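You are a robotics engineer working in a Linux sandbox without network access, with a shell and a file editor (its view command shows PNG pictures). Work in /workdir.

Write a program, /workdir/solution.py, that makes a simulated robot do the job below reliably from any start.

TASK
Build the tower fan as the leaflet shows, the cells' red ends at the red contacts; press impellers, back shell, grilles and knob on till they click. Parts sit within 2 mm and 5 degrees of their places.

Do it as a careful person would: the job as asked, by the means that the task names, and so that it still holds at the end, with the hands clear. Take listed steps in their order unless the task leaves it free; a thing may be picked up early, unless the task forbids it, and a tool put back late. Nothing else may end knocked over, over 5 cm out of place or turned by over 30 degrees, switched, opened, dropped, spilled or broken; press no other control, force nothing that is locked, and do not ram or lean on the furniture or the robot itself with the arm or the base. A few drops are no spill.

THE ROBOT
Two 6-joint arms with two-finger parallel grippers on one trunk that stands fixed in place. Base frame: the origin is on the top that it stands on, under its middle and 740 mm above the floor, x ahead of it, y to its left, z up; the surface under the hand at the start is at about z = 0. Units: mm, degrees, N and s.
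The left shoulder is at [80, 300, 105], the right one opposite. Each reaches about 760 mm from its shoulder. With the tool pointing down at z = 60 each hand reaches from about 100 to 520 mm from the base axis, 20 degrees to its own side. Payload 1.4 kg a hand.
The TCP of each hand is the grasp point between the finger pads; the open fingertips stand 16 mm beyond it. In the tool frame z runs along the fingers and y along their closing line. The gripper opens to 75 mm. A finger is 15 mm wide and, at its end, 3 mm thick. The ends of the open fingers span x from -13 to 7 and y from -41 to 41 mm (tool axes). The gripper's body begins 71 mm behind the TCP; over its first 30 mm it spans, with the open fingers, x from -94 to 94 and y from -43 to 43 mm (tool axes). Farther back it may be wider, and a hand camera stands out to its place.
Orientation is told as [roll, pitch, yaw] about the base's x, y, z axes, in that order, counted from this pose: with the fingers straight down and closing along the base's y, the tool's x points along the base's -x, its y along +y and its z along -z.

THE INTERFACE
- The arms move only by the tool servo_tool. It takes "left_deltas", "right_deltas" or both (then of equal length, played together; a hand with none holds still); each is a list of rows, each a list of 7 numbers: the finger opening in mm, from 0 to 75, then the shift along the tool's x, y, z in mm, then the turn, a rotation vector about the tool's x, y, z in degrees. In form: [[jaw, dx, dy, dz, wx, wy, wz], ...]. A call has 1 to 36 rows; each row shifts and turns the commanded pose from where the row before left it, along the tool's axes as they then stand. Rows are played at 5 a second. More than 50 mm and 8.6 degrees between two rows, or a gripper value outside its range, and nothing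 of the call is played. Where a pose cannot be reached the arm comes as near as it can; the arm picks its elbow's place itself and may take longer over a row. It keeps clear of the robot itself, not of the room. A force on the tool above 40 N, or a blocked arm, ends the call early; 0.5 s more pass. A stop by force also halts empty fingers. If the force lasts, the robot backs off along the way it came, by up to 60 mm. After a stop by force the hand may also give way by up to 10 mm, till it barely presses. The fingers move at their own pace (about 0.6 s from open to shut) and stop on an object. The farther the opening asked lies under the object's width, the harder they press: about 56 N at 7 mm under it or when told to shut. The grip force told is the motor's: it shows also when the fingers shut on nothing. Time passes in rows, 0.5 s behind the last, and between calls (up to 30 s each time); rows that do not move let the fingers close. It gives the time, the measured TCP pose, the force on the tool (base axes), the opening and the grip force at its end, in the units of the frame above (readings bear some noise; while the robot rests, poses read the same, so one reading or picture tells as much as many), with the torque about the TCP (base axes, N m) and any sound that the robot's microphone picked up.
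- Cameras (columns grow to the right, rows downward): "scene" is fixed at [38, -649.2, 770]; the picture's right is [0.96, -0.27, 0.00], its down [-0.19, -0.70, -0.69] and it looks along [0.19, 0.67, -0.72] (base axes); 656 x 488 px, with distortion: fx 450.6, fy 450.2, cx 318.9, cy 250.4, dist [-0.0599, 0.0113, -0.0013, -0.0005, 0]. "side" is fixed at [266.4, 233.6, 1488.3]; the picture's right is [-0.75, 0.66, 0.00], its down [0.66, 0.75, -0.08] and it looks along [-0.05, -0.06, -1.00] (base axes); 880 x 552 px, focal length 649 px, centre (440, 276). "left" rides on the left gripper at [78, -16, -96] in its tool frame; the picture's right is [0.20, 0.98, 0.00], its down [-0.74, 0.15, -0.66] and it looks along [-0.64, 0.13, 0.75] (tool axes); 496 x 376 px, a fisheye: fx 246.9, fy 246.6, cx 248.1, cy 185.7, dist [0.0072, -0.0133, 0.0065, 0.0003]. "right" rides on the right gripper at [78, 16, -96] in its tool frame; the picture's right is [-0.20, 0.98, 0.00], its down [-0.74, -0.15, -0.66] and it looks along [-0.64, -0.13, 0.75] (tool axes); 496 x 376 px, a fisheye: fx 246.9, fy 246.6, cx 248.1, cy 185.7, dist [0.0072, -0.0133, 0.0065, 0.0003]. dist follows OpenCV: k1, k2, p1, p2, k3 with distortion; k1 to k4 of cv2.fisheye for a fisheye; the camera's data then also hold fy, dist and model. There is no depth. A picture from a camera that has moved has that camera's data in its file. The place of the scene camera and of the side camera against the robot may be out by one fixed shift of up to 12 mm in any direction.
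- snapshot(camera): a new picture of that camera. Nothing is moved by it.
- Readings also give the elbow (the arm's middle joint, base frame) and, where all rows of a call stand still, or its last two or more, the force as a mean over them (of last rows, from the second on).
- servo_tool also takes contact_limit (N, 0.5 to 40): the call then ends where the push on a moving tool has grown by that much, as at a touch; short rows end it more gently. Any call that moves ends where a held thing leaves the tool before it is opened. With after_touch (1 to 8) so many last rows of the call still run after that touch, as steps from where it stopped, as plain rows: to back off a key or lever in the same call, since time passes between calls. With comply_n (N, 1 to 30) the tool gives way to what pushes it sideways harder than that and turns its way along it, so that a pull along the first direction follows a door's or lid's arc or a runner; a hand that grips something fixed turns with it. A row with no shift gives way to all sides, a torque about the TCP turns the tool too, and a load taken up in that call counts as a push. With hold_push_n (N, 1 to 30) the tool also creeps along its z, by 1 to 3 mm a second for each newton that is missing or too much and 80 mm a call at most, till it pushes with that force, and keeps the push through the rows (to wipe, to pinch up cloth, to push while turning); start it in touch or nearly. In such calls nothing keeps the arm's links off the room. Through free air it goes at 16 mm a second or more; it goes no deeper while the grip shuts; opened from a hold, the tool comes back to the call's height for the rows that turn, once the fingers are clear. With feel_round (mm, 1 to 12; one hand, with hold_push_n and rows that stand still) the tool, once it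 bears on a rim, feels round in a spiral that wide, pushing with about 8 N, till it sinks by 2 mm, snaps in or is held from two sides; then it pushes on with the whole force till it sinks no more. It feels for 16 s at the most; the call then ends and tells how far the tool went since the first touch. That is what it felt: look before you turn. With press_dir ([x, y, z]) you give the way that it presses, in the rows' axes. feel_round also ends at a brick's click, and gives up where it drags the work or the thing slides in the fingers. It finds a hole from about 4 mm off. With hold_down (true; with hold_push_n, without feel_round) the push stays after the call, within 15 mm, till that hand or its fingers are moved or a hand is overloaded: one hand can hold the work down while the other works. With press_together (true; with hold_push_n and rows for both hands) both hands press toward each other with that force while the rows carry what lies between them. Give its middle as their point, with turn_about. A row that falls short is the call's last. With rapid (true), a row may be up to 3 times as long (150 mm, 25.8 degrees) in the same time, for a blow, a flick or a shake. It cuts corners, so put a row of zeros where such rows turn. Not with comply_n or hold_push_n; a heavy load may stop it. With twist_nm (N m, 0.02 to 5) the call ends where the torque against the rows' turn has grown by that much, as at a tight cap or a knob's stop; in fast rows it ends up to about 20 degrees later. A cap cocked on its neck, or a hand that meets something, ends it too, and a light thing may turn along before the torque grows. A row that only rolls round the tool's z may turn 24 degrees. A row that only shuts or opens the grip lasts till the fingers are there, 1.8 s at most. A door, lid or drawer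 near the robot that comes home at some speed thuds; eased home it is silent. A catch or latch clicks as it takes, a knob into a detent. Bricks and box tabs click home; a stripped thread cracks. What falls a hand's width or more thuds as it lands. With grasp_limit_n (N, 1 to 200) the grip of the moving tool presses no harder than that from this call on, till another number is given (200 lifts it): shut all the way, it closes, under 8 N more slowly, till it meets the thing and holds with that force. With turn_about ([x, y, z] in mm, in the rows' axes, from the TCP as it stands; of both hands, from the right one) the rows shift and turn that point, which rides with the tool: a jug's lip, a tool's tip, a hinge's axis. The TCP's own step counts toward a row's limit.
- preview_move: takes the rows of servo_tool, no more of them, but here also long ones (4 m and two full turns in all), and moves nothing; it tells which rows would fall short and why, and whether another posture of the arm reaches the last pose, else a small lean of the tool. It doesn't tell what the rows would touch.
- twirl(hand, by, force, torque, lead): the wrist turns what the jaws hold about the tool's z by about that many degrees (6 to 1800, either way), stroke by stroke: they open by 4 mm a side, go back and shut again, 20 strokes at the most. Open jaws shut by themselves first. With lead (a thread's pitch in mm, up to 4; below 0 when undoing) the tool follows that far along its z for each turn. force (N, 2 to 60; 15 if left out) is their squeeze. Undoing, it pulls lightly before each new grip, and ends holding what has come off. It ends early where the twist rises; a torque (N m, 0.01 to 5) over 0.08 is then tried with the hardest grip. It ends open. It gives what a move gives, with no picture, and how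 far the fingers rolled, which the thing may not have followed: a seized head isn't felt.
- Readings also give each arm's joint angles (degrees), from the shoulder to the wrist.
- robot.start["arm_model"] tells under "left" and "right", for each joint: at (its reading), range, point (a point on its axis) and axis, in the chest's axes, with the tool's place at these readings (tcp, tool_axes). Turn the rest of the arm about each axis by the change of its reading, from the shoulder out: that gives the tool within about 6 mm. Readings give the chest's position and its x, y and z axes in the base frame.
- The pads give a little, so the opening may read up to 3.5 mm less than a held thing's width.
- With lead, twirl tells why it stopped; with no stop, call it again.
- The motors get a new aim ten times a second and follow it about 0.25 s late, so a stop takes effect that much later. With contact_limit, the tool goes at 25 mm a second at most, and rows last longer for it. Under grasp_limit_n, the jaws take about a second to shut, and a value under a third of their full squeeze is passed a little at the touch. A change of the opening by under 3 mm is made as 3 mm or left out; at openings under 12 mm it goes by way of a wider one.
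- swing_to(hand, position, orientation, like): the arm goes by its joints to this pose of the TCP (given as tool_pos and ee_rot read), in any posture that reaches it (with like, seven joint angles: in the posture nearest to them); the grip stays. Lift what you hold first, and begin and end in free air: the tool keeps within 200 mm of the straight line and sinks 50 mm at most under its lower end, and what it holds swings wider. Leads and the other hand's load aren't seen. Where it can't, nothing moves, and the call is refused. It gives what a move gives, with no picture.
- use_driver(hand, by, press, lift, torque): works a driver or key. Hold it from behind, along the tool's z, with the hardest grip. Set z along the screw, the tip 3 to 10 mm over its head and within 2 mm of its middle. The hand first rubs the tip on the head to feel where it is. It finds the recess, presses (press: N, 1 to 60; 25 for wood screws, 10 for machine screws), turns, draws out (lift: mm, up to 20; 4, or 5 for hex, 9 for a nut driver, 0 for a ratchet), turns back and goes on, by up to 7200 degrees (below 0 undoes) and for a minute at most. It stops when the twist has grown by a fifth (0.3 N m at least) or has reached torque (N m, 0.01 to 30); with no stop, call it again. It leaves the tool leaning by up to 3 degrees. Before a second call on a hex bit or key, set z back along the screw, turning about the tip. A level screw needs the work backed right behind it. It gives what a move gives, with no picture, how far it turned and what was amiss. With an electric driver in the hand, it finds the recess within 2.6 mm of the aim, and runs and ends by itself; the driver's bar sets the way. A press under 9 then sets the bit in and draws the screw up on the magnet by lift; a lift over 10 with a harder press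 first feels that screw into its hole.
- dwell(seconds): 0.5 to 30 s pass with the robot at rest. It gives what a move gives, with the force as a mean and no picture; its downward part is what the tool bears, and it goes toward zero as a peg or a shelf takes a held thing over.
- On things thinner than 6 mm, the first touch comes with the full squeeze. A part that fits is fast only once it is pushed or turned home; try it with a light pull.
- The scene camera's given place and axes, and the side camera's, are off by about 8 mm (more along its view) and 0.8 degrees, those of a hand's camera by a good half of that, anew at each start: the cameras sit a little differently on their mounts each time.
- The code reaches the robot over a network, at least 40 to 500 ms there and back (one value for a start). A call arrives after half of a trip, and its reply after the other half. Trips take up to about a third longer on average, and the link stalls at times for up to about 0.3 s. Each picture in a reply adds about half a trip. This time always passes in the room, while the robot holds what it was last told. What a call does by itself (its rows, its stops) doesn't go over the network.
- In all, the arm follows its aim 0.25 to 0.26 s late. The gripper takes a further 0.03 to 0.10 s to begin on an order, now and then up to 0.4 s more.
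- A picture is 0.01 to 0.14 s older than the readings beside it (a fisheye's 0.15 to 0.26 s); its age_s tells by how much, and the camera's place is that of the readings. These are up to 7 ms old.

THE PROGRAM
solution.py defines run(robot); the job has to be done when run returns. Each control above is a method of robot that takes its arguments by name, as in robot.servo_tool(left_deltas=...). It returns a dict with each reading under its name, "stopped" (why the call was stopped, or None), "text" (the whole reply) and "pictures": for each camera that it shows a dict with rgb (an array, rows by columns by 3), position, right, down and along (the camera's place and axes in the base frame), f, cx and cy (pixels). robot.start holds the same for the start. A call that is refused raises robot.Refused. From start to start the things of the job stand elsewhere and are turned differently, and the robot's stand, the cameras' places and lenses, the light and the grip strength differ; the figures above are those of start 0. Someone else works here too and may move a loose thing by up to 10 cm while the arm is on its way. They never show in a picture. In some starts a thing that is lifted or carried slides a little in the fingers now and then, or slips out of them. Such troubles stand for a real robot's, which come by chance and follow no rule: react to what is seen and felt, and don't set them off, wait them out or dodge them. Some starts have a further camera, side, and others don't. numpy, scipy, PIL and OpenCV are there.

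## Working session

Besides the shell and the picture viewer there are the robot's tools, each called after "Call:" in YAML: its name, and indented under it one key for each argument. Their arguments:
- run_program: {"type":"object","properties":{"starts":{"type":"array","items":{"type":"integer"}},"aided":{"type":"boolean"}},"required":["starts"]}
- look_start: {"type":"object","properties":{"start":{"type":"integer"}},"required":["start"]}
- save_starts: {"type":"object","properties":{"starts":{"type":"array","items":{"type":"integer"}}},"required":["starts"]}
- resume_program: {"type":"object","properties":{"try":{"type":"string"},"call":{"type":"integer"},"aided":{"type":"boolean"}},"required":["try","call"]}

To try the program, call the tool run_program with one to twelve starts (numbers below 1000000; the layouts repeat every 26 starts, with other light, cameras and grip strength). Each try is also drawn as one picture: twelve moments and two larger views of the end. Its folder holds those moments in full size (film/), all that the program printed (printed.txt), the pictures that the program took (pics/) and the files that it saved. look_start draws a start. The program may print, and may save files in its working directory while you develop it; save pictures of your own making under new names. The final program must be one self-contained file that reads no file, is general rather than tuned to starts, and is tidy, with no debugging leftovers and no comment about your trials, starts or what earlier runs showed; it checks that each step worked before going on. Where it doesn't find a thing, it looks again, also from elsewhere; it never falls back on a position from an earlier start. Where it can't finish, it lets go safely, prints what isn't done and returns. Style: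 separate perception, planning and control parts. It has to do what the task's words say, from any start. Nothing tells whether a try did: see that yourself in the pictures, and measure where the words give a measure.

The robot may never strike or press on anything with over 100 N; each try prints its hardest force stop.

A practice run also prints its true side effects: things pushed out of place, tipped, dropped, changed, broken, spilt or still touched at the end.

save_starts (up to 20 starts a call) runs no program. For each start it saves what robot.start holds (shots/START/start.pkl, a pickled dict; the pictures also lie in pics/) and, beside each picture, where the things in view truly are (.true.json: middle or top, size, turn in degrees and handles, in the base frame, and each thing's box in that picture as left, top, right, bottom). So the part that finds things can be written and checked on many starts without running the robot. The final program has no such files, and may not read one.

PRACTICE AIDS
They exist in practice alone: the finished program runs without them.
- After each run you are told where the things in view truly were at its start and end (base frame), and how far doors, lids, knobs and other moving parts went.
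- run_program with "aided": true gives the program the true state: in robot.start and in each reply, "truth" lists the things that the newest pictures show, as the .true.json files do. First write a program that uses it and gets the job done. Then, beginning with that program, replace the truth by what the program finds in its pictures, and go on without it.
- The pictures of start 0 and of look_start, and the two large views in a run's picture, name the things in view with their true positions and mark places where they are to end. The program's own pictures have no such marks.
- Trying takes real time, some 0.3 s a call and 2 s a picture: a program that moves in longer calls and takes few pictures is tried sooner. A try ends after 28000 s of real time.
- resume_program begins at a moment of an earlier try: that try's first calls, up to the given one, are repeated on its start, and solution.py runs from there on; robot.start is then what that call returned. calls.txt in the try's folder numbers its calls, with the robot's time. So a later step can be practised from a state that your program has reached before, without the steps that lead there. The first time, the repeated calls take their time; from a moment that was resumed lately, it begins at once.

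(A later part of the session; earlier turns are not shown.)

View /workdir/v/a.png

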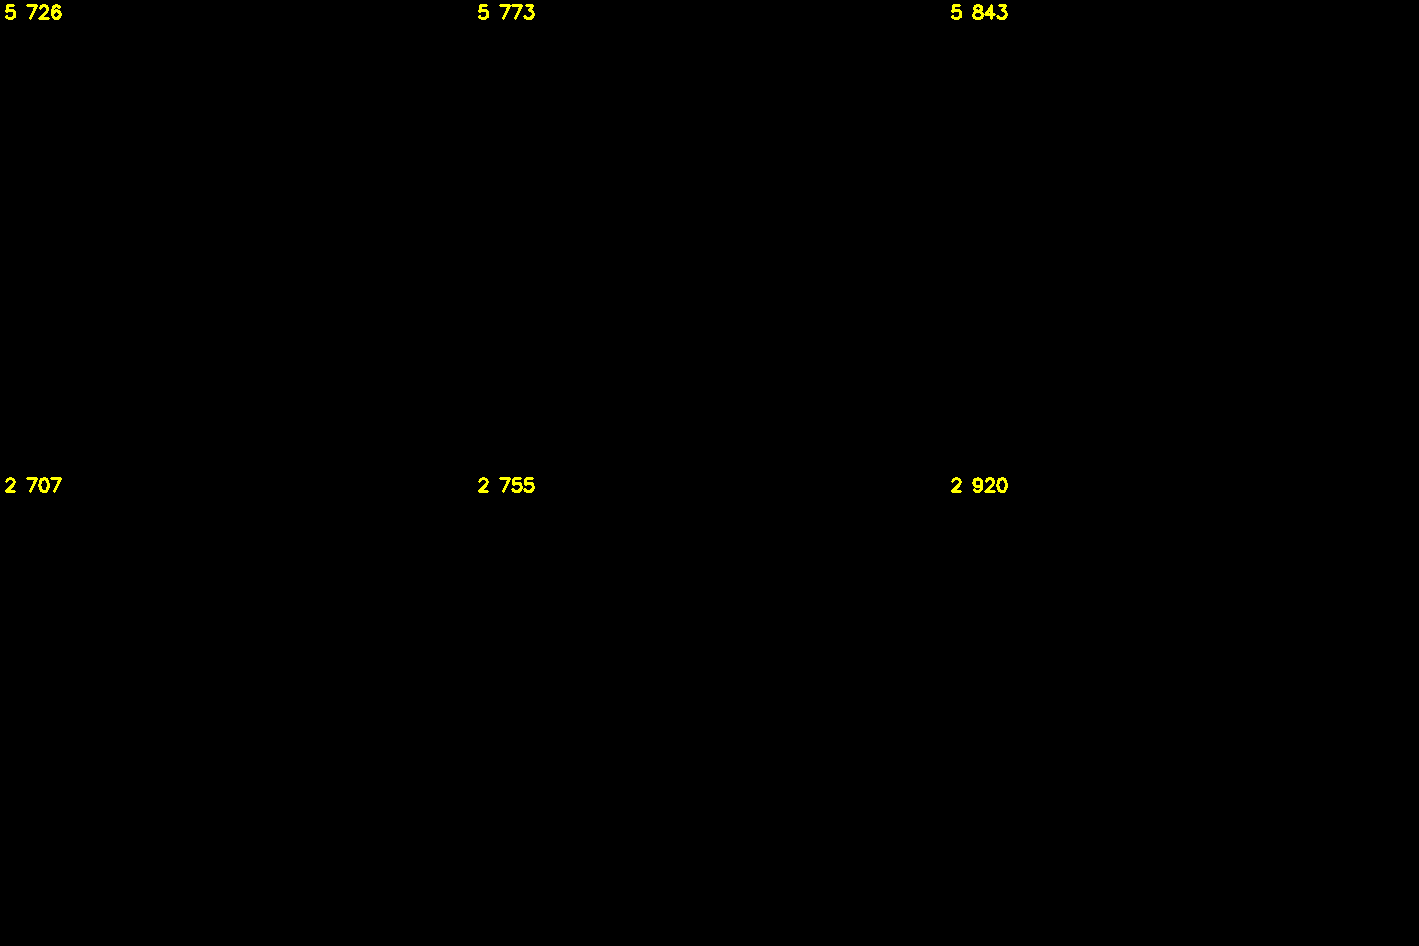

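```bash
cd /workdir && wc -l src/*.py && cat src/l_grasp.py && cat src/m_arm.py
```

```text
    99 src/a_head.py
    75 src/b_kin.py
   119 src/c_pic.py
   193 src/d_shapes.py
   109 src/e_fit.py
   104 src/f_rig.py
   147 src/g_find.py
   298 src/h_world.py
   197 src/k_plan.py
   217 src/l_grasp.py
   203 src/m_arm.py
   419 src/n_job.py
  2180 total
# ======================================================= planning: grasps and seats

@dataclass(frozen=True)
class Handling:
    """How a kind of part is held and built in."""
    height: float                                       # of the fingertips over the part's underside
    width: float                                        # that the gripper reads when it holds the part
    across: tuple                                       # the hand's yaws against the part; none if any will do
    seat: float                                         # height of its underside in the front shell's frame
    clear: float                                        # this far over its seat it is clear of everything
    entries: tuple                                      # at these heights over it close fits begin
    slack: float                                        # how far off it may be aimed there
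    release: float                                      # the fingers have room to open by this much in the shell
    clicks: bool


HANDLING = {
    MOTOR: Handling(20, 48.7, (), -15.1, 19.5, (15.1,), 0.8, 11, False),
    IMPELLER: Handling(5, 33.0, (), 16.4, 12, (7,), 0.8, 11, True),
    DUCT: Handling(10.5, 47.0, (), 11.3, 24, (5.5,), 0.8, 11, False),
    CELL: Handling(5.5, 16.4, (0, 180), -4.1, 17, (12.5,), 0.6, 5.5, False),
    BOARD: Handling(7.5, 12.8, (0, 90, 180, 270), -3.0, 16.7, (7.2,), 0.5, 6, False),
    BACK: Handling(17, 59.6, (0, 180), 0.8, 54, (13, 4), 0.7, 11, True),
    GRILLE: Handling(4.3, 56.6, (), 40, 15, (3,), 0.8, 11, True),
    KNOB: Handling(5, 20.5, (), 40, 14, (9,), 0.6, 11, True),
}
SEATS = {MOTOR: [(x, 0) for x in WELLS], IMPELLER: [(x, 0) for x in WELLS], DUCT: [(x, 0) for x in WELLS],
         CELL: [(-73.5, -15.5), (-73.5, 15.5)], BOARD: [(BOARD_X, 0)], BACK: [(0, 0)],
         GRILLE: [(x, 0) for x in WELLS], KNOB: [(BOARD_X, 0)]}
FINGERTIP = np.array([-1.5, 0, 15.2])
HOVER = 55.0                                            # the hand looks at a part from this far over its grasp
APPROACH = 20.0                                         # and comes straight down to it from this far
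SEAT_LEANS, TABLE_LEANS = (0, 8, 16), range(-24, 41, 8)
EASY = 4.0                                              # a grasp of less ease is worth a detour


@dataclass(frozen=True)
class Grasp:
    """A way for an arm to hold a part."""
    rig: Rig
    yaw: float                                          # of the hand against the part
    lean: float                                         # of the fingers, about their closing line
    roll: float                                         # of the hand round a cell's axis
    ease: float = 0.0

    @property
    def rolled(self):
        return CELL_AXIS @ flat(0, 0, 0, self.roll) @ inv(CELL_AXIS)

    def tool(self, kind, frame):
        """The tool's pose on a part that lies at a level frame."""
        height = HANDLING[kind].height + 4 * abs(math.sin(self.lean * RAD)) + 0.05 * abs(self.roll)
        tips = frame @ self.rolled @ flat(0, 0, height, self.yaw)
        return tips @ DOWN @ pose(turn=(0, -self.lean, 0)) @ pose(-FINGERTIP)

    def placing(self, kind, held, frame):
        """The tool's pose that brings a part to a frame; held is the part's true pose in the tool's frame."""
        turn = yaw_of(inv(frame @ self.rolled) @ self.tool(kind, frame) @ held)
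        if HANDLING[kind].across:
            turn = kind.period * round(turn / kind.period)
        return frame @ self.rolled @ flat(0, 0, 0, turn) @ inv(held)

    def opening(self, kind):
        return min(75.0, HANDLING[kind].width + 20 - 0.5 * abs(self.roll))


@dataclass(frozen=True)
class Plan:
    """To take a part and bring it to a frame: its seat or, on the way there, a place on the table."""
    ease: float
    part: Part
    take: Grasp
    put: Grasp
    frame: np.ndarray
    seated: bool


def grasp_frame(kind, frame):
    """The frame that the grasps of a part on the table are counted in."""
    return frame if HANDLING[kind].across else flat(*frame[:3, 3])


def rated(space, grasp, tool, rise, hover, hand):
    """The grasp with its ease, for a tool that comes from hover mm over a pose, the last rise mm straight down.

    It counts less if it is like one that did not work.
    """
    rig = grasp.rig
    postures = [reach(rig, tool), reach(rig, raised(tool, rise))]
    if any(angles is None for angles in postures):
        return None
    margin, room = min(12, *(joint_margin(angles - rig.offset) for angles in postures)), 15
    for angles in postures + [stance(rig, raised(tool, hover))]:
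        room = -99 if angles is None else min(room, space.room(angles, hand))
        if room < -12:
            return None
    ease = min(room, 4 * room) + 0.5 * margin - 0.02 * abs(postures[0][5]) - 20 * space.world.blame(rig, tool)
    return replace(grasp, ease=ease - 0.3 * max(grasp.lean, -1.5 * grasp.lean) - 0.4 * abs(grasp.roll))


def all_grasps(rig, kind, leans, rolls=(0,)):
    return [Grasp(rig, *way) for way in itertools.product(HANDLING[kind].across or range(0, 360, 15), leans, rolls)]


def rated_on_table(space, grasp, kind, frame):
    return rated(space, grasp, grasp.tool(kind, frame), APPROACH, HOVER, hand_balls(grasp.rig.side, grasp.opening(kind)))


def table_grasps(world, rigs, part, frame, leans):
    """The ways to take a part from a frame on the table, or to put it there."""
    kind, found = part.kind, []
    rolls = (0, -10, 10, -20, 20) if kind is CELL and frame[2, 3] == 0 else (0,)
    for rig in rigs:
        if norm(frame[:2, 3] - foot_of(rig)) < 720:
            space = Space(world, rig, part)
            found += [rated_on_table(space, grasp, kind, frame) for grasp in all_grasps(rig, kind, leans, rolls)]
    return list(filter(None, found))


def seat_grasps(world, rigs, kind, seat):
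    """The ways to hold a part while it is built in. The fingers have most room at the shell's sides."""
    found, rise = [], HANDLING[kind].clear + 4
    for rig in rigs:
        space = Space(world, rig)
        for grasp in all_grasps(rig, kind, SEAT_LEANS):
            off_line = abs(wrap(grasp.yaw, 180))
            if off_line <= (30 if kind is GRILLE else 90):
                grasp = rated(space, grasp, grasp.tool(kind, world.shell @ seat), rise, rise + 8, hand_balls(rig.side, None))
                found += [replace(grasp, ease=grasp.ease - 0.06 * off_line)] if grasp else []
    return found


def free_seats(world, kind):
    seats = [flat(x, y, HANDLING[kind].seat) for x, y in SEATS[kind]]
    return [seat for seat in seats
            if not any(part.kind is kind and norm((part.pose - seat)[:2, 3]) < 10 for part in world.built)]


def best_of(plans):
    return max(filter(None, plans), key=lambda plan: plan.ease, default=None)


def jointly(*eases):
    return 0.8 * min(eases) + 0.2 * max(eases)


def pair_up(part, takes, puts, frame, seated):
    """The best plan from a way to take a part and a way to put it that hold it alike, or None."""
    period = part.kind.period if HANDLING[part.kind].across else 15
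    return best_of(Plan(jointly(take.ease, put.ease), part, take, put, frame, seated) for take in takes for put in puts
                   if take.rig is put.rig and take.lean == put.lean and wrap(take.yaw - put.yaw, period) == 0)


def free_places(world, part):
    """Level frames on the bare table where a part would have room."""
    posts, bare = np.vstack([world.posts(part), FIXTURES]), distance_from(~world.table)
    frames = []
    for yaw in range(0, round(part.kind.period), 15) if HANDLING[part.kind].across else [0]:
        spots = MAP[::2, ::2][(bare[::2, ::2] > 24) & (abs(MAP[::2, ::2] - (300, 0, 0)) < (185, 480, 1)).all(2)]
        bodies = np.array(bodies_at(part.kind.bodies, flat(0, 0, 0, yaw)))
        middles = spots[:, None, :2] + bodies[:, :2]
        gaps = (norm(middles[:, :, None] - posts[:, :2]) - posts[:, 2]).min(2) - bodies[:, 2]
        edges = bare[map_index(middles)] - bodies[:, 2]
        rooms = np.minimum(gaps.min(1), edges.min(1) + 12)
        frames += [(min(room, 35), flat(*spot, yaw)) for spot, room in zip(spots, rooms) if room > 16]
    return frames


def plan_detour(world, rigs, part, seat, puts):
    """A plan to put a part down at a place from where an arm can build it in, or None."""
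    def best_few(grasps):
        top = max((grasp.ease for grasp in grasps), default=0)
        return [grasp for grasp in grasps if grasp.ease > top - 8]

    def promise(place):
        room, frame = place
        first, second = (min(norm(frame[:2, 3] - foot_of(rig)) for rig in arms) for arms in (takers, builders))
        return room - 0.25 * max(0, first - 400) - 0.25 * max(0, second - 350) - 0.2 * max(0, 200 - min(first, second))

    takes = best_few(table_grasps(world, rigs, part, grasp_frame(part.kind, part.pose), TABLE_LEANS))
    puts = best_few(puts)
    if not takes or not puts:
        return None
    takers, builders = ({grasp.rig for grasp in grasps} for grasps in (takes, puts))
    tried, plans = [], []
    for _, frame in sorted(free_places(world, part), key=promise, reverse=True):
        if any(norm(frame[:2, 3] - other[:2, 3]) + abs(wrap(yaw_of(frame) - yaw_of(other))) < 40 for other in tried):
            continue
        tried.append(frame)
        there = table_grasps(world, rigs, part, frame, {grasp.lean for grasp in takes + puts})
        first, second = pair_up(part, takes, there, frame, False), pair_up(part, there, puts, seat, True)
        if first and second:
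            plans.append(replace(first, ease=min(first.ease, second.ease) - 5))
        if len(plans) >= 5 or len(tried) >= 150:
            break
    return best_of(plans)


def plan_next(world, rigs, kind):
    """A plan that brings a loose part of a kind nearer to a free seat, or None.

    The parts are shared out among the seats so that as few as can be need a detour.
    """
    parts, seats = world.of_kind(kind), free_seats(world, kind)
    takes = [table_grasps(world, rigs, part, grasp_frame(kind, part.pose), SEAT_LEANS) for part in parts]
    puts = [seat_grasps(world, rigs, kind, seat) for seat in seats]
    direct = {(p, s): pair_up(parts[p], takes[p], puts[s], seats[s], True)
              for p in range(len(parts)) for s in range(len(seats))}
    easy = {pair: plan for pair, plan in direct.items() if plan and plan.ease > EASY}
    shares = [[easy[p, s] for s, p in enumerate(order) if (p, s) in easy]
              for order in itertools.permutations(range(max(len(parts), len(seats))), len(seats))]
    share = max(shares, key=lambda plans: sum(10 + plan.ease for plan in plans))
    if share:
        return share[0]
    return best_of([*direct.values()] + [plan_detour(world, rigs, part, seats[0], puts[0]) for part in parts])


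# ================================================================ control: one arm

STIFFNESS = np.array([80, 80, 80, 10, 10, 10]) * RAD    # N m for a degree
SHOULDER_ALONE = np.eye(6)[1]


class Arm:
    """Moves one arm by its joints, allowing for their offsets, play and friction."""

    def __init__(self, robot, hand):
        self.robot, self.hand, self.side = robot, hand, SIDES[hand]
        self.reply = robot.start
        self.aim = read_tool(robot.start, hand)
        self.q = read_joints(robot.start, hand)
        self.rig = Rig(self.side, self.q)
        self.way = np.zeros(6)
        self.bias, self.drag = np.array([0, -0.1, -0.12, -0.05, 0, 0]), np.array([0.36, 0.78, 0.93, 0.74, 0.7, 0.6])
        self.jaw = 75.0
        self.load = None
        self.clicked = False

    @property
    def angles(self):
        return self.rig.angles(self.q, self.way)

    @property
    def tool(self):
        return self.rig.tool(self.angles)

    @property
    def width(self):
        return self.reply[self.hand + '_grip_width']

    def friction(self, q):
        """How far each joint trails its aim. The shoulder does so the more, the farther it leans out."""
        return self.drag + SHOULDER_ALONE * 0.82 * max(-0.3, math.sin(q[1] * RAD))

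    def snapshot(self):
        picture = Picture(self.robot.snapshot(camera=self.hand)['pictures'][self.hand], self.width)
        return View(picture, self.rig, self.q, self.way)

    def look(self):
        view = self.snapshot()
        hide_hand(view.picture, self.rig.mount)
        return view

    def rows_to(self, aims):
        """A row for each aim, which are joint readings, and more rows where one would be too long."""
        rows, tool, last = [], self.aim, inverse(self.side, self.aim)
        for aim in aims:
            step = twist_of(inv(tool) @ forward(self.side, aim))
            count = 1 + int(max(norm(step[:3]) / 45, norm(step[3:]) / 8))
            for part in range(1, count + 1):
                before, tool = tool, forward(self.side, last + (aim - last) * part / count)
                rows.append([self.jaw] + twist_of(inv(before) @ tool).round(5).tolist())
            last = aim
        return rows

    def send(self, aims, jaw=None):
        self.jaw = self.jaw if jaw is None else float(np.clip(jaw, 0, 75))
        rows = self.rows_to(aims)
        for first in range(0, len(rows), 36):
            self.reply = self.robot.servo_tool(**{self.hand + '_deltas': rows[first:first + 36]})
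            self.clicked |= any(sound in str(self.reply.get('heard')) for sound in ('snap', 'click'))
            cause = self.reply['stopped'] or next((key for key in self.reply if 'out of reach' in key), None)
            if cause:
                self.aim_here()
                raise Trouble(f'the {self.hand} arm was stopped: {cause}')
        self.aim = forward(self.side, aims[-1])
        self.take_readings(aims)

    def aim_here(self):
        """At the start and after a stop it isn't known where the arm is aimed; a swing to where it stands settles that."""
        self.aim = read_tool(self.reply, self.hand)
        with contextlib.suppress(self.robot.Refused):
            self.reply = self.robot.swing_to(hand=self.hand, position=list(self.reply[self.hand + '_tool_pos']),
                                             orientation=list(self.reply[self.hand + '_ee_rot']),
                                             like=list(self.reply[self.hand + '_joint angles']))
        self.take_readings([])

    def take_readings(self, aims):
        """Reads the joints, and works out from the aims on the way which way each of them last turned."""
        q, turns, before = read_joints(self.reply, self.hand), [], self.q
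        for aim in aims:
            band = self.friction(aim) + 0.3
            turns.append(np.clip(before, aim - self.bias - band, aim - self.bias + band) - before)
            before = before + turns[-1]
        for turn in turns + [np.where(abs(before - self.q) > 0.3, 0, q - before)]:
            self.way = np.clip(self.way + np.where(abs(turn) > 0.06, turn, 0) / 0.15, -1, 1)
        self.q = q

    def aims_for(self, path):
        """Aims that lead the links through the angles of a path. Joints that need not turn are left at rest."""
        aims, last, way, lead = [], self.angles, self.way, np.zeros(6)
        for angles in path:
            turns = abs(angles - last) > 0.12
            way = np.where(turns, np.sign(angles - last), way)
            last, lead = np.where(turns, angles, last), np.where(turns, way * self.friction(angles), lead)
            aims.append(np.where(lead != 0, angles - self.rig.offset + self.rig.play * way + lead, self.q) + self.bias)
        return aims

    def reaches(self, path):
        """Whether the robot would let the arm go all along a path of link angles."""
        aims = self.aims_for(path)[::-math.ceil(len(path) / 36)][::-1]
        tools = [self.aim] + [forward(self.side, aim) for aim in aims]
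        rows = [[self.jaw] + twist_of(inv(before) @ tool).round(5).tolist() for before, tool in itertools.pairwise(tools)]
        return not any('fall short' in key for key in self.robot.preview_move(**{self.hand + '_deltas': rows}))

    def follow(self, path, jaw=None, rest=1, free=True, force=0.0):
        """Moves along a path of link angles, and bears down with a force. In free air it learns from where it ends."""
        start, aims = self.angles, [aim + self.bearing_down(force) for aim in self.aims_for(path)]
        self.send(aims + aims[-1:] * rest, jaw)
        if free and rest:
            run = path[-1] - (path[-3] if len(path) > 2 else start)
            miss = (abs(run) > 0.5) * np.clip(path[-1] - self.angles, -0.5, 0.5)
            self.bias = np.clip(self.bias + 0.12 * miss, -0.6, 0.6)
            self.drag = np.clip(self.drag + 0.05 * miss * np.sign(run), 0.2, 1.3)

    def go_straight(self, tool, step=12, free=True, force=0.0):
        path = straight(self.rig, self.tool, tool, step)
        if len(path) > 2 and not self.reaches(path):
            raise Trouble(f'the robot is in the way of its {self.hand} arm')
        self.follow(path, free=free, force=force)

    def rise(self, height):
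        self.go_straight(raised(self.tool, height), 8, False)

    def relax(self):
        self.send([self.q + self.bias])

    def grip(self, jaw):
        self.relax()
        self.send([inverse(self.side, self.aim)], jaw)

    def lower(self, tool, slack):
        """Comes straight down to a pose, and tries again till its height is right within slack."""
        allowance = np.zeros(3)
        for _ in range(7):
            self.go_straight(pose(allowance) @ tool, 5, False)
            miss = (self.tool - tool)[:3, 3]
            if abs(miss[2]) < slack and norm(miss[:2]) < 3.5:
                return
            if miss[2] > 0 and self.reply[self.hand + '_ft_force'][2] > 9:
                raise Trouble(f'the {self.hand} hand has come down on something')
            allowance = np.clip(allowance - 0.35 * miss, -3, 3)
            self.go_straight(raised(tool, 9), 5)
        raise Trouble(f'the {self.hand} hand does not get down to its place')

    def sinking(self):
        """The joints' turns that lower the tool by a millimetre."""
        return np.linalg.solve(jacobian(self.side, self.angles, self.tool[:3, 3]), [0, 0, -1, 0, 0, 0])

    def settle(self, tool):
        """Comes closely to a pose near by. Each joint backs off first, since it can't make a very small step."""
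        goal = reach(self.rig, tool, 1.0)
        if goal is None:
            raise Trouble(f'the {self.hand} arm does not reach its place')
        back = 4 * self.sinking()
        back = np.where(abs(back) > 0.1, np.sign(back), np.where(self.way < 0, -1, 1)) * np.maximum(abs(back), 0.9)
        for _ in range(5):
            miss = twist_of(inv(tool) @ self.tool)
            if norm(miss[:2]) < 2.2 and abs(miss[2]) < 2 and norm(miss[3:]) < 1:
                return
            self.follow([goal - back] * 2 + [goal - back / 2, goal])

    def dipped(self, held, depth):
        """The links' angles when the shoulder alone has lowered a frame that is held in the tool by a depth."""
        slope = jacobian(self.side, self.angles, (self.tool @ held)[:3, 3])[2, 1]
        return self.angles - SHOULDER_ALONE * depth / slope

    def miss(self, held, frame, span):
        """By how much a held frame would miss another if the shoulder lowered it: x, y, and the turn at span mm."""
        at = self.rig.tool(self.dipped(held, (self.tool @ held - frame)[2, 3])) @ held
        return np.array([*(frame - at)[:2, 3], wrap(yaw_of(frame) - yaw_of(at)) * RAD * span])

    def trim(self, held, frame, span, slack):
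        """Turns the wrist, in several tries, till a held frame would miss another by less than slack."""
        allowance, resting = np.zeros(6), (self.q + self.bias)[:3]
        for _ in range(10):
            miss = self.miss(held, frame, span)
            miss[2] *= abs(miss[2]) > 0.7 * slack
            slope = jacobian(self.side, self.angles, (self.tool @ held)[:3, 3])[[0, 1, 5], 3:]
            slope[2] *= RAD * max(span, 1)
            turn = np.linalg.solve(slope, miss)
            turn = np.append(np.zeros(3), turn * (abs(turn) * norm(slope.T) > 0.7 * slack))
            if not slack < norm(miss) < 9 or not turn.any():
                return
            goal = self.angles + turn
            first, last = self.aims_for([goal - np.sign(turn) * np.where(abs(turn) < 0.5, 0.9, 0.2), goal])
            first[:3] = last[:3] = resting
            self.send([first] * 2 + [last + allowance * (turn != 0)] * 2)
            allowance += 0.25 * (turn != 0) * (goal - self.angles)

    def bearing_down(self, force):
        """How far beyond the joints their aims must lie for the hand, or what it holds, to press down with a force."""
        at = (self.tool @ self.load.held if self.load else self.tool)[:3, 3]
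        return -force * jacobian(self.side, self.angles, at)[2] / RAD / 1000 / STIFFNESS

    def press(self, force):
        lead = np.sign(self.sinking()) * (abs(self.sinking()) > 0.02) * self.friction(self.q) / 2
        self.send([self.q + self.bias + lead + self.bearing_down(force)] * 3)
```

```bash
cd /workdir && cat src/n_job.py
```

```text
# ================================================= control: moving and looking about

SCAN = np.array([[10, 7, 95, 72, 60, 95], [-14, 8, 84, 74, 79, 85], [20, 8, 92, 75, 90, 20], [-4, 10, 90, 84, 106, -32],
                 [14, -12, 125, 83, 138, -80], [29, -13, 127, 74, 136, -103]], float)


class Workplace:
    """Both arms, and what they know of the room."""

    def __init__(self, robot):
        self.world = World()
        self.arms = [Arm(robot, hand) for hand in SIDES]
        self.rigs = [arm.rig for arm in self.arms]
        self.parked = set()

    def arm_of(self, rig):
        return self.arms[self.rigs.index(rig)]

    @contextlib.contextmanager
    def minding(self, rig, tool):
        """Remembers a pose of the tool if the step that goes there doesn't work."""
        try:
            yield
        except Trouble as trouble:
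            self.world.mishaps.append((rig, tool, 0.3 if isinstance(trouble, Displaced) else 1.0))
            raise

    def cross(self, arm, goal, jaw, rest):
        hand = hand_balls(arm.side, round(max(jaw or 0, arm.width)))
        if arm.load:
            hand = np.vstack([hand, load_balls(arm.load.part.kind, arm.load.held)])
        paths = [] if goal is None else routes(Space(self.world, arm.rig), arm.angles, goal, hand)
        path = next(filter(arm.reaches, itertools.islice(paths, 5)), None)
        if path is None:
            raise Trouble(f'the {arm.hand} arm has no way to its place')
        arm.follow(path, jaw, rest)

    def park(self, arm):
        if arm not in self.parked:
            self.cross(arm, arm.rig.angles(parking(self.world, arm.side)[0], 0), None, 0)
            self.parked.add(arm)

    def travel(self, arm, goal, jaw=None):
        """Takes an arm to link angles, with the other arm out of its way."""
        for other in self.arms:
            if other is not arm:
                self.park(other)
        self.parked.discard(arm)
        self.cross(arm, goal, jaw, 2)

    def survey(self):
        """Looks over the table with both hands, finds the parts, and calibrates the arms on them."""
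        world = self.world
        for arm in self.arms:
            arm.aim_here()
        for turn in (0, 8, 16):
            if world.shell is None:
                for arm in self.arms:
                    self.scan(arm, SCAN - (turn, turn / 2, 0, 0, 0, 0))
                world.shell = find_shell(world.views, front_outline, SHELL_TOP)
        if world.shell is None:
            raise Impasse('the front shell is not to be seen')
        world.draw_map()
        self.calibrate_on_shell(True)
        self.calibrate_on_shell(False)
        for arm in self.arms:
            world.views += self.views_of_shell(arm)
        sightings = self.calibrate_on_shell(False)
        for _ in range(2):
            world.start_over()
            for view in world.views:
                world.take_stock(view)
            calibrate_on_parts(world, self.rigs, sightings)
        world.draw_map()
        for _ in range(6):
            if any(world.lacks(kind) for kind in KIT):
                self.look_further()

    def scan(self, arm, postures):
        """Looks round from high up, and sees from the fingers, open and shut, how the camera sits on the hand."""
        views = []
        for count, goal in enumerate(postures):
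            path = [lifted(arm.rig, angles, 125) for angles in between(arm.angles, goal, 6)]
            arm.follow(path + [goal], 0 if count % 2 else 75, rest=2)
            views.append(arm.snapshot())
        arm.rig.learn_mount([view.picture for view in views[:5]])
        for view in views:
            hide_hand(view.picture, arm.rig.mount)
        self.world.views += views

    def views_of_shell(self, arm):
        views = []
        for goal in shell_views(self.world, arm.rig):
            with contextlib.suppress(Trouble):
                self.travel(arm, goal, 0)
                views.append(arm.look())
        return views

    def calibrate_on_shell(self, widely):
        world = self.world
        sightings = [(view, 'shell', fit) for view in world.views
                     for fit in [sight_front_shell(view, world.shell, widely)] if fit]
        places = {'shell': world.shell}
        calibrate(self.rigs, places, sightings, 5)
        world.shell = places['shell']
        return sightings

    def look_further(self):
        """Looks where parts are likeliest to lie unseen."""
        rig, goal = best_view(self.world, self.rigs)
        with contextlib.suppress(Trouble), self.minding(rig, rig.tool(goal)):
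            self.travel(self.arm_of(rig), goal, 0)
            view = self.arm_of(rig).look()
            self.world.seek_back_shell([view])
            self.world.take_stock(view)

    def search(self, kind):
        """Looks from place to place till a loose part of a kind is known."""
        for _ in range(30):
            if self.world.of_kind(kind):
                return
            self.look_further()
        raise Impasse(f'no {kind.name} is to be seen')


# ================================================================== control: the job

NUDGES = [(0, 0), (0, 0), (1.2, 0), (-1.2, 0), (0, 1), (0, -1), (2.4, 0), (-2.4, 0)]
SEATED = 2.6                                            # a part that is no higher over its seat has gone in


@dataclass
class Load:
    """A held part, with its pose in the tool's frame as it was gripped and as it was last seen."""
    part: Part
    grasp: Grasp
    gripped: np.ndarray
    held: np.ndarray


class Builder(Workplace):
    """Takes the parts one by one and builds them in."""

    def __init__(self, robot):
        super().__init__(robot)
        self.shell = None                               # the front shell's pose as the working arm last saw it
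        self.misfits = []                               # the kind of each part that did not go in

    def build(self):
        self.survey()
        for kind, count in KIT.items():
            for _ in range(7 + 5 * count):
                if free_seats(self.world, kind) and self.misfits.count(kind) < 4:
                    self.search(kind)
                    try:
                        self.advance(kind)
                    except Trouble as trouble:
                        print(f'Trying again: {trouble}.')
                        self.recover()
            if free_seats(self.world, kind):
                raise Impasse(f'a {kind.name} could not be built in')

    def advance(self, kind):
        """Builds in a part of a kind, or moves it to where it can be taken for that."""
        plan = plan_next(self.world, self.rigs, kind)
        if plan is None:
            for part in self.world.of_kind(kind):
                self.world.lose(part, part.pose)
            raise Trouble(f'no arm can take a {kind.name} where it seems to lie')
        rig, arm = plan.take.rig, self.arm_of(plan.take.rig)
        with self.minding(rig, plan.take.tool(kind, grasp_frame(kind, plan.part.pose))):
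            self.take(arm, plan.part, plan.take)
        with self.minding(rig, plan.put.tool(kind, self.world.shell @ plan.frame if plan.seated else plan.frame)):
            if plan.seated:
                self.insert(arm, plan)
                self.check_seated(arm, plan)
            else:
                self.put_down(arm, plan.put, plan.frame)

    def recover(self):
        """Gets the hands free and clear after a step that did not work."""
        for arm in self.arms:
            for _ in range(4):
                with contextlib.suppress(Trouble):
                    self.clear(arm)
                    break
            else:
                raise Impasse(f'the {arm.hand} hand does not get clear')

    def clear(self, arm):
        if arm.load and arm.width < HANDLING[arm.load.part.kind].width - 7:
            self.world.lose(arm.load.part, levelled(arm.tool, 0))
            arm.load = None
        if arm not in self.parked and arm.tool[2, 3] < 115:
            arm.rise(min(55, 120 - arm.tool[2, 3]))
        if arm.load:
            self.put_down(arm, arm.load.grasp, grasp_frame(arm.load.part.kind, arm.load.part.pose))

    def finish(self):
        for arm in self.arms:
            with contextlib.suppress(Trouble):
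                self.clear(arm)
            with contextlib.suppress(Trouble):
                self.park(arm)

    # ------------------------------------------------------------ on the table

    def take(self, arm, part, grasp):
        """Grasps a part that lies on the table, and lifts it."""
        kind, planned = part.kind, grasp_frame(part.kind, part.pose)
        self.travel(arm, stance(arm.rig, raised(grasp.tool(kind, planned), HOVER)), grasp.opening(kind))
        view = arm.look()
        self.world.take_stock(view)
        seen, tool = self.aim_at(view, part, grasp, planned, 18)
        fresh = rated_on_table(Space(self.world, arm.rig, part), grasp, kind, grasp_frame(kind, part.pose))
        if fresh is None or fresh.ease < min(grasp.ease - 10, EASY):
            raise Displaced(f'there is less room round the {kind.name} than it seemed')
        arm.go_straight(raised(tool, APPROACH), 15)
        seen, tool = self.aim_at(arm.look(), part, grasp, planned, 4)
        arm.lower(tool, 1.3 if kind is CELL else 2)
        held = inv(arm.tool) @ seen @ grasp.rolled
        held[1, 3] = 0
        self.grip_part(arm, kind)
        arm.load = Load(part, grasp, held, held)
        self.world.loose.remove(part)
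        arm.rise(25)
        self.sight_load(arm, arm.look())

    def grip_part(self, arm, kind):
        opening = arm.jaw
        arm.grip(0)
        width = arm.width
        if abs(width - HANDLING[kind].width) > 3.5:
            arm.grip(opening)
            raise Trouble(f'the fingers shut to {width} mm on the {kind.name}')

    def aim_at(self, view, part, grasp, planned, doubt):
        """A loose part's pose as a view shows it, and the tool's pose on it."""
        seen = locate(view, part, doubt) if part in self.world.loose else None
        if seen is None:
            self.world.lose(part, part.pose)
            raise Displaced(f'the {part.kind.name} is not where it was')
        part.pose = levelled(seen, lying_height(part.kind, seen))
        frame = grasp_frame(part.kind, seen)
        shift = twist_of(inv(planned) @ frame)
        if norm(shift[:2]) > 20 or abs(shift[5]) > 10:
            raise Displaced(f'the {part.kind.name} has moved')
        return seen, grasp.tool(part.kind, frame)

    def put_down(self, arm, grasp, frame):
        """Puts the held part down at a frame on the table."""
        load, kind = arm.load, arm.load.part.kind
        self.travel(arm, stance(arm.rig, raised(grasp.placing(kind, load.held, frame), 35)))
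        self.sight_load(arm, arm.look())
        tool = grasp.placing(kind, load.held, frame)
        arm.go_straight(raised(tool, 7), 10)
        self.sink(arm, tool, -1.5)
        load.part.pose = levelled(arm.tool @ load.held @ inv(grasp.rolled), frame[2, 3])
        self.world.loose.append(load.part)
        self.let_go(arm, grasp.opening(kind))

    def sink(self, arm, tool, low, entry=math.inf):
        """Lowers the held part in light steps toward a pose of the tool, till it is that low over it or stops.

        Down to the height entry only the shoulder turns, which keeps the part best in line. Gives the height.
        """
        held, stalls = arm.load.held, 0
        height = ((arm.tool - tool) @ held)[2, 3]
        while height > low and stalls < 3:
            if height > entry - 1.5 > 0:
                arm.follow([arm.dipped(held, max(4, height - entry + 2.5))], rest=2, free=False, force=2.5 * stalls)
            else:
                arm.go_straight(raised(tool, height - 4), 2.5, False, 2.5 * stalls)
            height, before = ((arm.tool - tool) @ held)[2, 3], height
            stalls = stalls + 1 if before - height < 1 else 0
        return height

    def let_go(self, arm, jaw):
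        kind = arm.load.part.kind
        arm.grip(jaw)
        arm.load = None
        arm.rise(max(40, max(top for *_, top in kind.bodies) - HANDLING[kind].height + 15))

    def sight_load(self, arm, view):
        """Updates the pose of the held part, which may have slid in the fingers, from a view."""
        load, kind = arm.load, arm.load.part.kind
        if arm.width < HANDLING[kind].width - 7:
            raise Displaced(f'the {kind.name} has slipped out')
        load.held = arm.rig.mount @ fit_held(view.picture, kind, arm.rig.mount, load.gripped).seen_at

    # ------------------------------------------------------------ in the shell

    def insert(self, arm, plan):
        """Lowers the held part into its seat and presses it home. Where it catches, it tries a little aside."""
        kind, how = plan.part.kind, HANDLING[plan.part.kind]
        self.shell = self.world.shell
        self.travel(arm, stance(arm.rig, raised(self.seating(arm, plan), how.clear + 12)))
        self.sight_both(arm)
        slide = inv(arm.load.gripped) @ arm.load.held
        if slide[2, 3] < -4.5 or tilt_of(slide) > 4:
            raise Displaced(f'the {kind.name} has slid in the fingers')
        tool = raised(self.seating(arm, plan), how.clear)
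        arm.go_straight(tool, 5)
        arm.settle(tool)
        arm.clicked = False
        for entry in how.entries:
            if not any(self.lead_in(arm, plan, entry, nudge) for nudge in NUDGES):
                self.misfits.append(kind)
                raise Trouble(f'the {kind.name} does not go in')

    def seating(self, arm, plan, nudge=(0, 0)):
        """The tool's pose that brings the held part to its seat, moved by a nudge."""
        return plan.put.placing(plan.part.kind, arm.load.held, self.shell @ flat(*nudge) @ plan.frame)

    def sight_assembly(self, arm, view):
        """Updates the front shell's pose from a view. Tells whether that shows it."""
        world, hidden, covered = self.world, view.picture.hidden, False
        if arm.load:
            hidden = hiding(view.picture, arm.load.part.kind, inv(arm.rig.mount) @ arm.load.held)
            covered = arm.load.part.kind is BACK
        fit = fit_assembly(view, world.shell, world.built, hidden, covered)
        if fit.matched < 20 or fit.support < (0.45 if covered else 0.6):
            return False
        self.shell = view.camera @ fit.seen_at
        world.shell = moved(world.shell, twist_of(inv(world.shell) @ self.shell) * (0.2, 0.2, 0, 0, 0, 0.2))
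        return True

    def sight_both(self, arm):
        view = arm.look()
        self.sight_load(arm, view)
        self.sight_assembly(arm, view)

    def lead_in(self, arm, plan, entry, nudge):
        """Brings the held part down past an entry and, if that is its last, home. Tells whether that worked."""
        how = HANDLING[plan.part.kind]
        self.line_up(arm, plan, entry, nudge)
        tool = self.seating(arm, plan, nudge)
        if entry == how.entries[-1]:
            height = self.sink(arm, tool, 1, entry)
            worked = (height < SEATED + how.clicks or arm.clicked) and self.press_home(arm, plan)
        else:
            height = self.sink(arm, tool, entry - 2, entry)
            worked = height < entry - 2
        if not worked:
            arm.go_straight(raised(tool, max(entry + 8.5, height + 5)), 6, False)
        return worked

    def line_up(self, arm, plan, entry, nudge):
        """Brings the held part closely over an entry, moved by a nudge."""
        kind, how = plan.part.kind, HANDLING[plan.part.kind]
        span = max(math.hypot(x, y) + radius for x, y, radius, _ in kind.bodies) if how.across else 0
        for _ in range(4):
            self.hover(arm, raised(self.seating(arm, plan, nudge), entry))
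            self.sight_both(arm)
            held = arm.load.held
            frame = raised(self.seating(arm, plan, nudge), entry) @ held
            if norm(arm.miss(held, frame, span)) < how.slack:
                return
            arm.trim(held, frame, span, 0.75 * how.slack)

    def hover(self, arm, tool):
        """Comes down to a little over a pose of the tool, unless the hand is there."""
        off = (arm.tool - tool) @ arm.load.held[:, 3]
        astray = norm(off[:2]) > 6 or norm(rotvec(inv(tool) @ arm.tool)[:2]) > 1.7
        if off[2] < (7 if astray else 2):
            arm.go_straight(raised(tool, 8.5), 6, False)
        if astray or not 2 < off[2] < 7:
            arm.go_straight(raised(tool, 4.5), 6)

    def press_home(self, arm, plan):
        """Presses the held part down; one that clicks, harder and harder till it does. Tells whether it is home."""
        clicks = HANDLING[plan.part.kind].clicks
        for force in (14, 18, 22, 26, 30, 33) if clicks else (5,):
            if not arm.clicked:
                arm.press(force)
        arm.relax()
        self.sight_both(arm)
        return arm.clicked if clicks else ((arm.tool - self.seating(arm, plan)) @ arm.load.held)[2, 3] < SEATED

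    def check_seated(self, arm, plan):
        """Lets go of a part that has gone in, and looks whether it sits in its place. If not, grips it again."""
        kind, how, world, load, tool = plan.part.kind, HANDLING[plan.part.kind], self.world, arm.load, arm.tool
        part = Part(kind, plan.frame if how.across else flat(*plan.frame[:3, 3], yaw_of(inv(self.shell) @ tool @ load.held)))
        world.built.append(part)
        self.let_go(arm, arm.width + how.release)
        for rise in (0, 15, 15):
            if rise:
                arm.rise(rise)
            view = arm.look()
            shell_seen = self.sight_assembly(arm, view)
            if shell_seen and sits(view, self.shell, part, world.built):
                return
        if not shell_seen:
            raise Impasse('the front shell has left its place')
        if how.clicks or not self.grip_again(arm, load, tool):
            raise Impasse(f'the {kind.name} does not sit in its place')
        world.built.remove(part)
        self.misfits.append(kind)
        raise Trouble(f'the {kind.name} sat askew')

    def grip_again(self, arm, load, tool):
        """Goes back to a pose of the tool where a part was let go. Tells whether the hand holds it again."""
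        with contextlib.suppress(Trouble):
            arm.go_straight(raised(tool, APPROACH), 15)
            arm.lower(tool, 2.5)
            self.grip_part(arm, load.part.kind)
            arm.load = load
        return arm.load is load


def run(robot):
    builder = Builder(robot)
    try:
        builder.build()
        print('The fan is built.')
    except Impasse as impasse:
        left = ', '.join(kind.name for kind in KIT if free_seats(builder.world, kind))
        print(f'Not done, as {impasse}. Still to be built in: {left or "nothing"}.')
    builder.finish()
```

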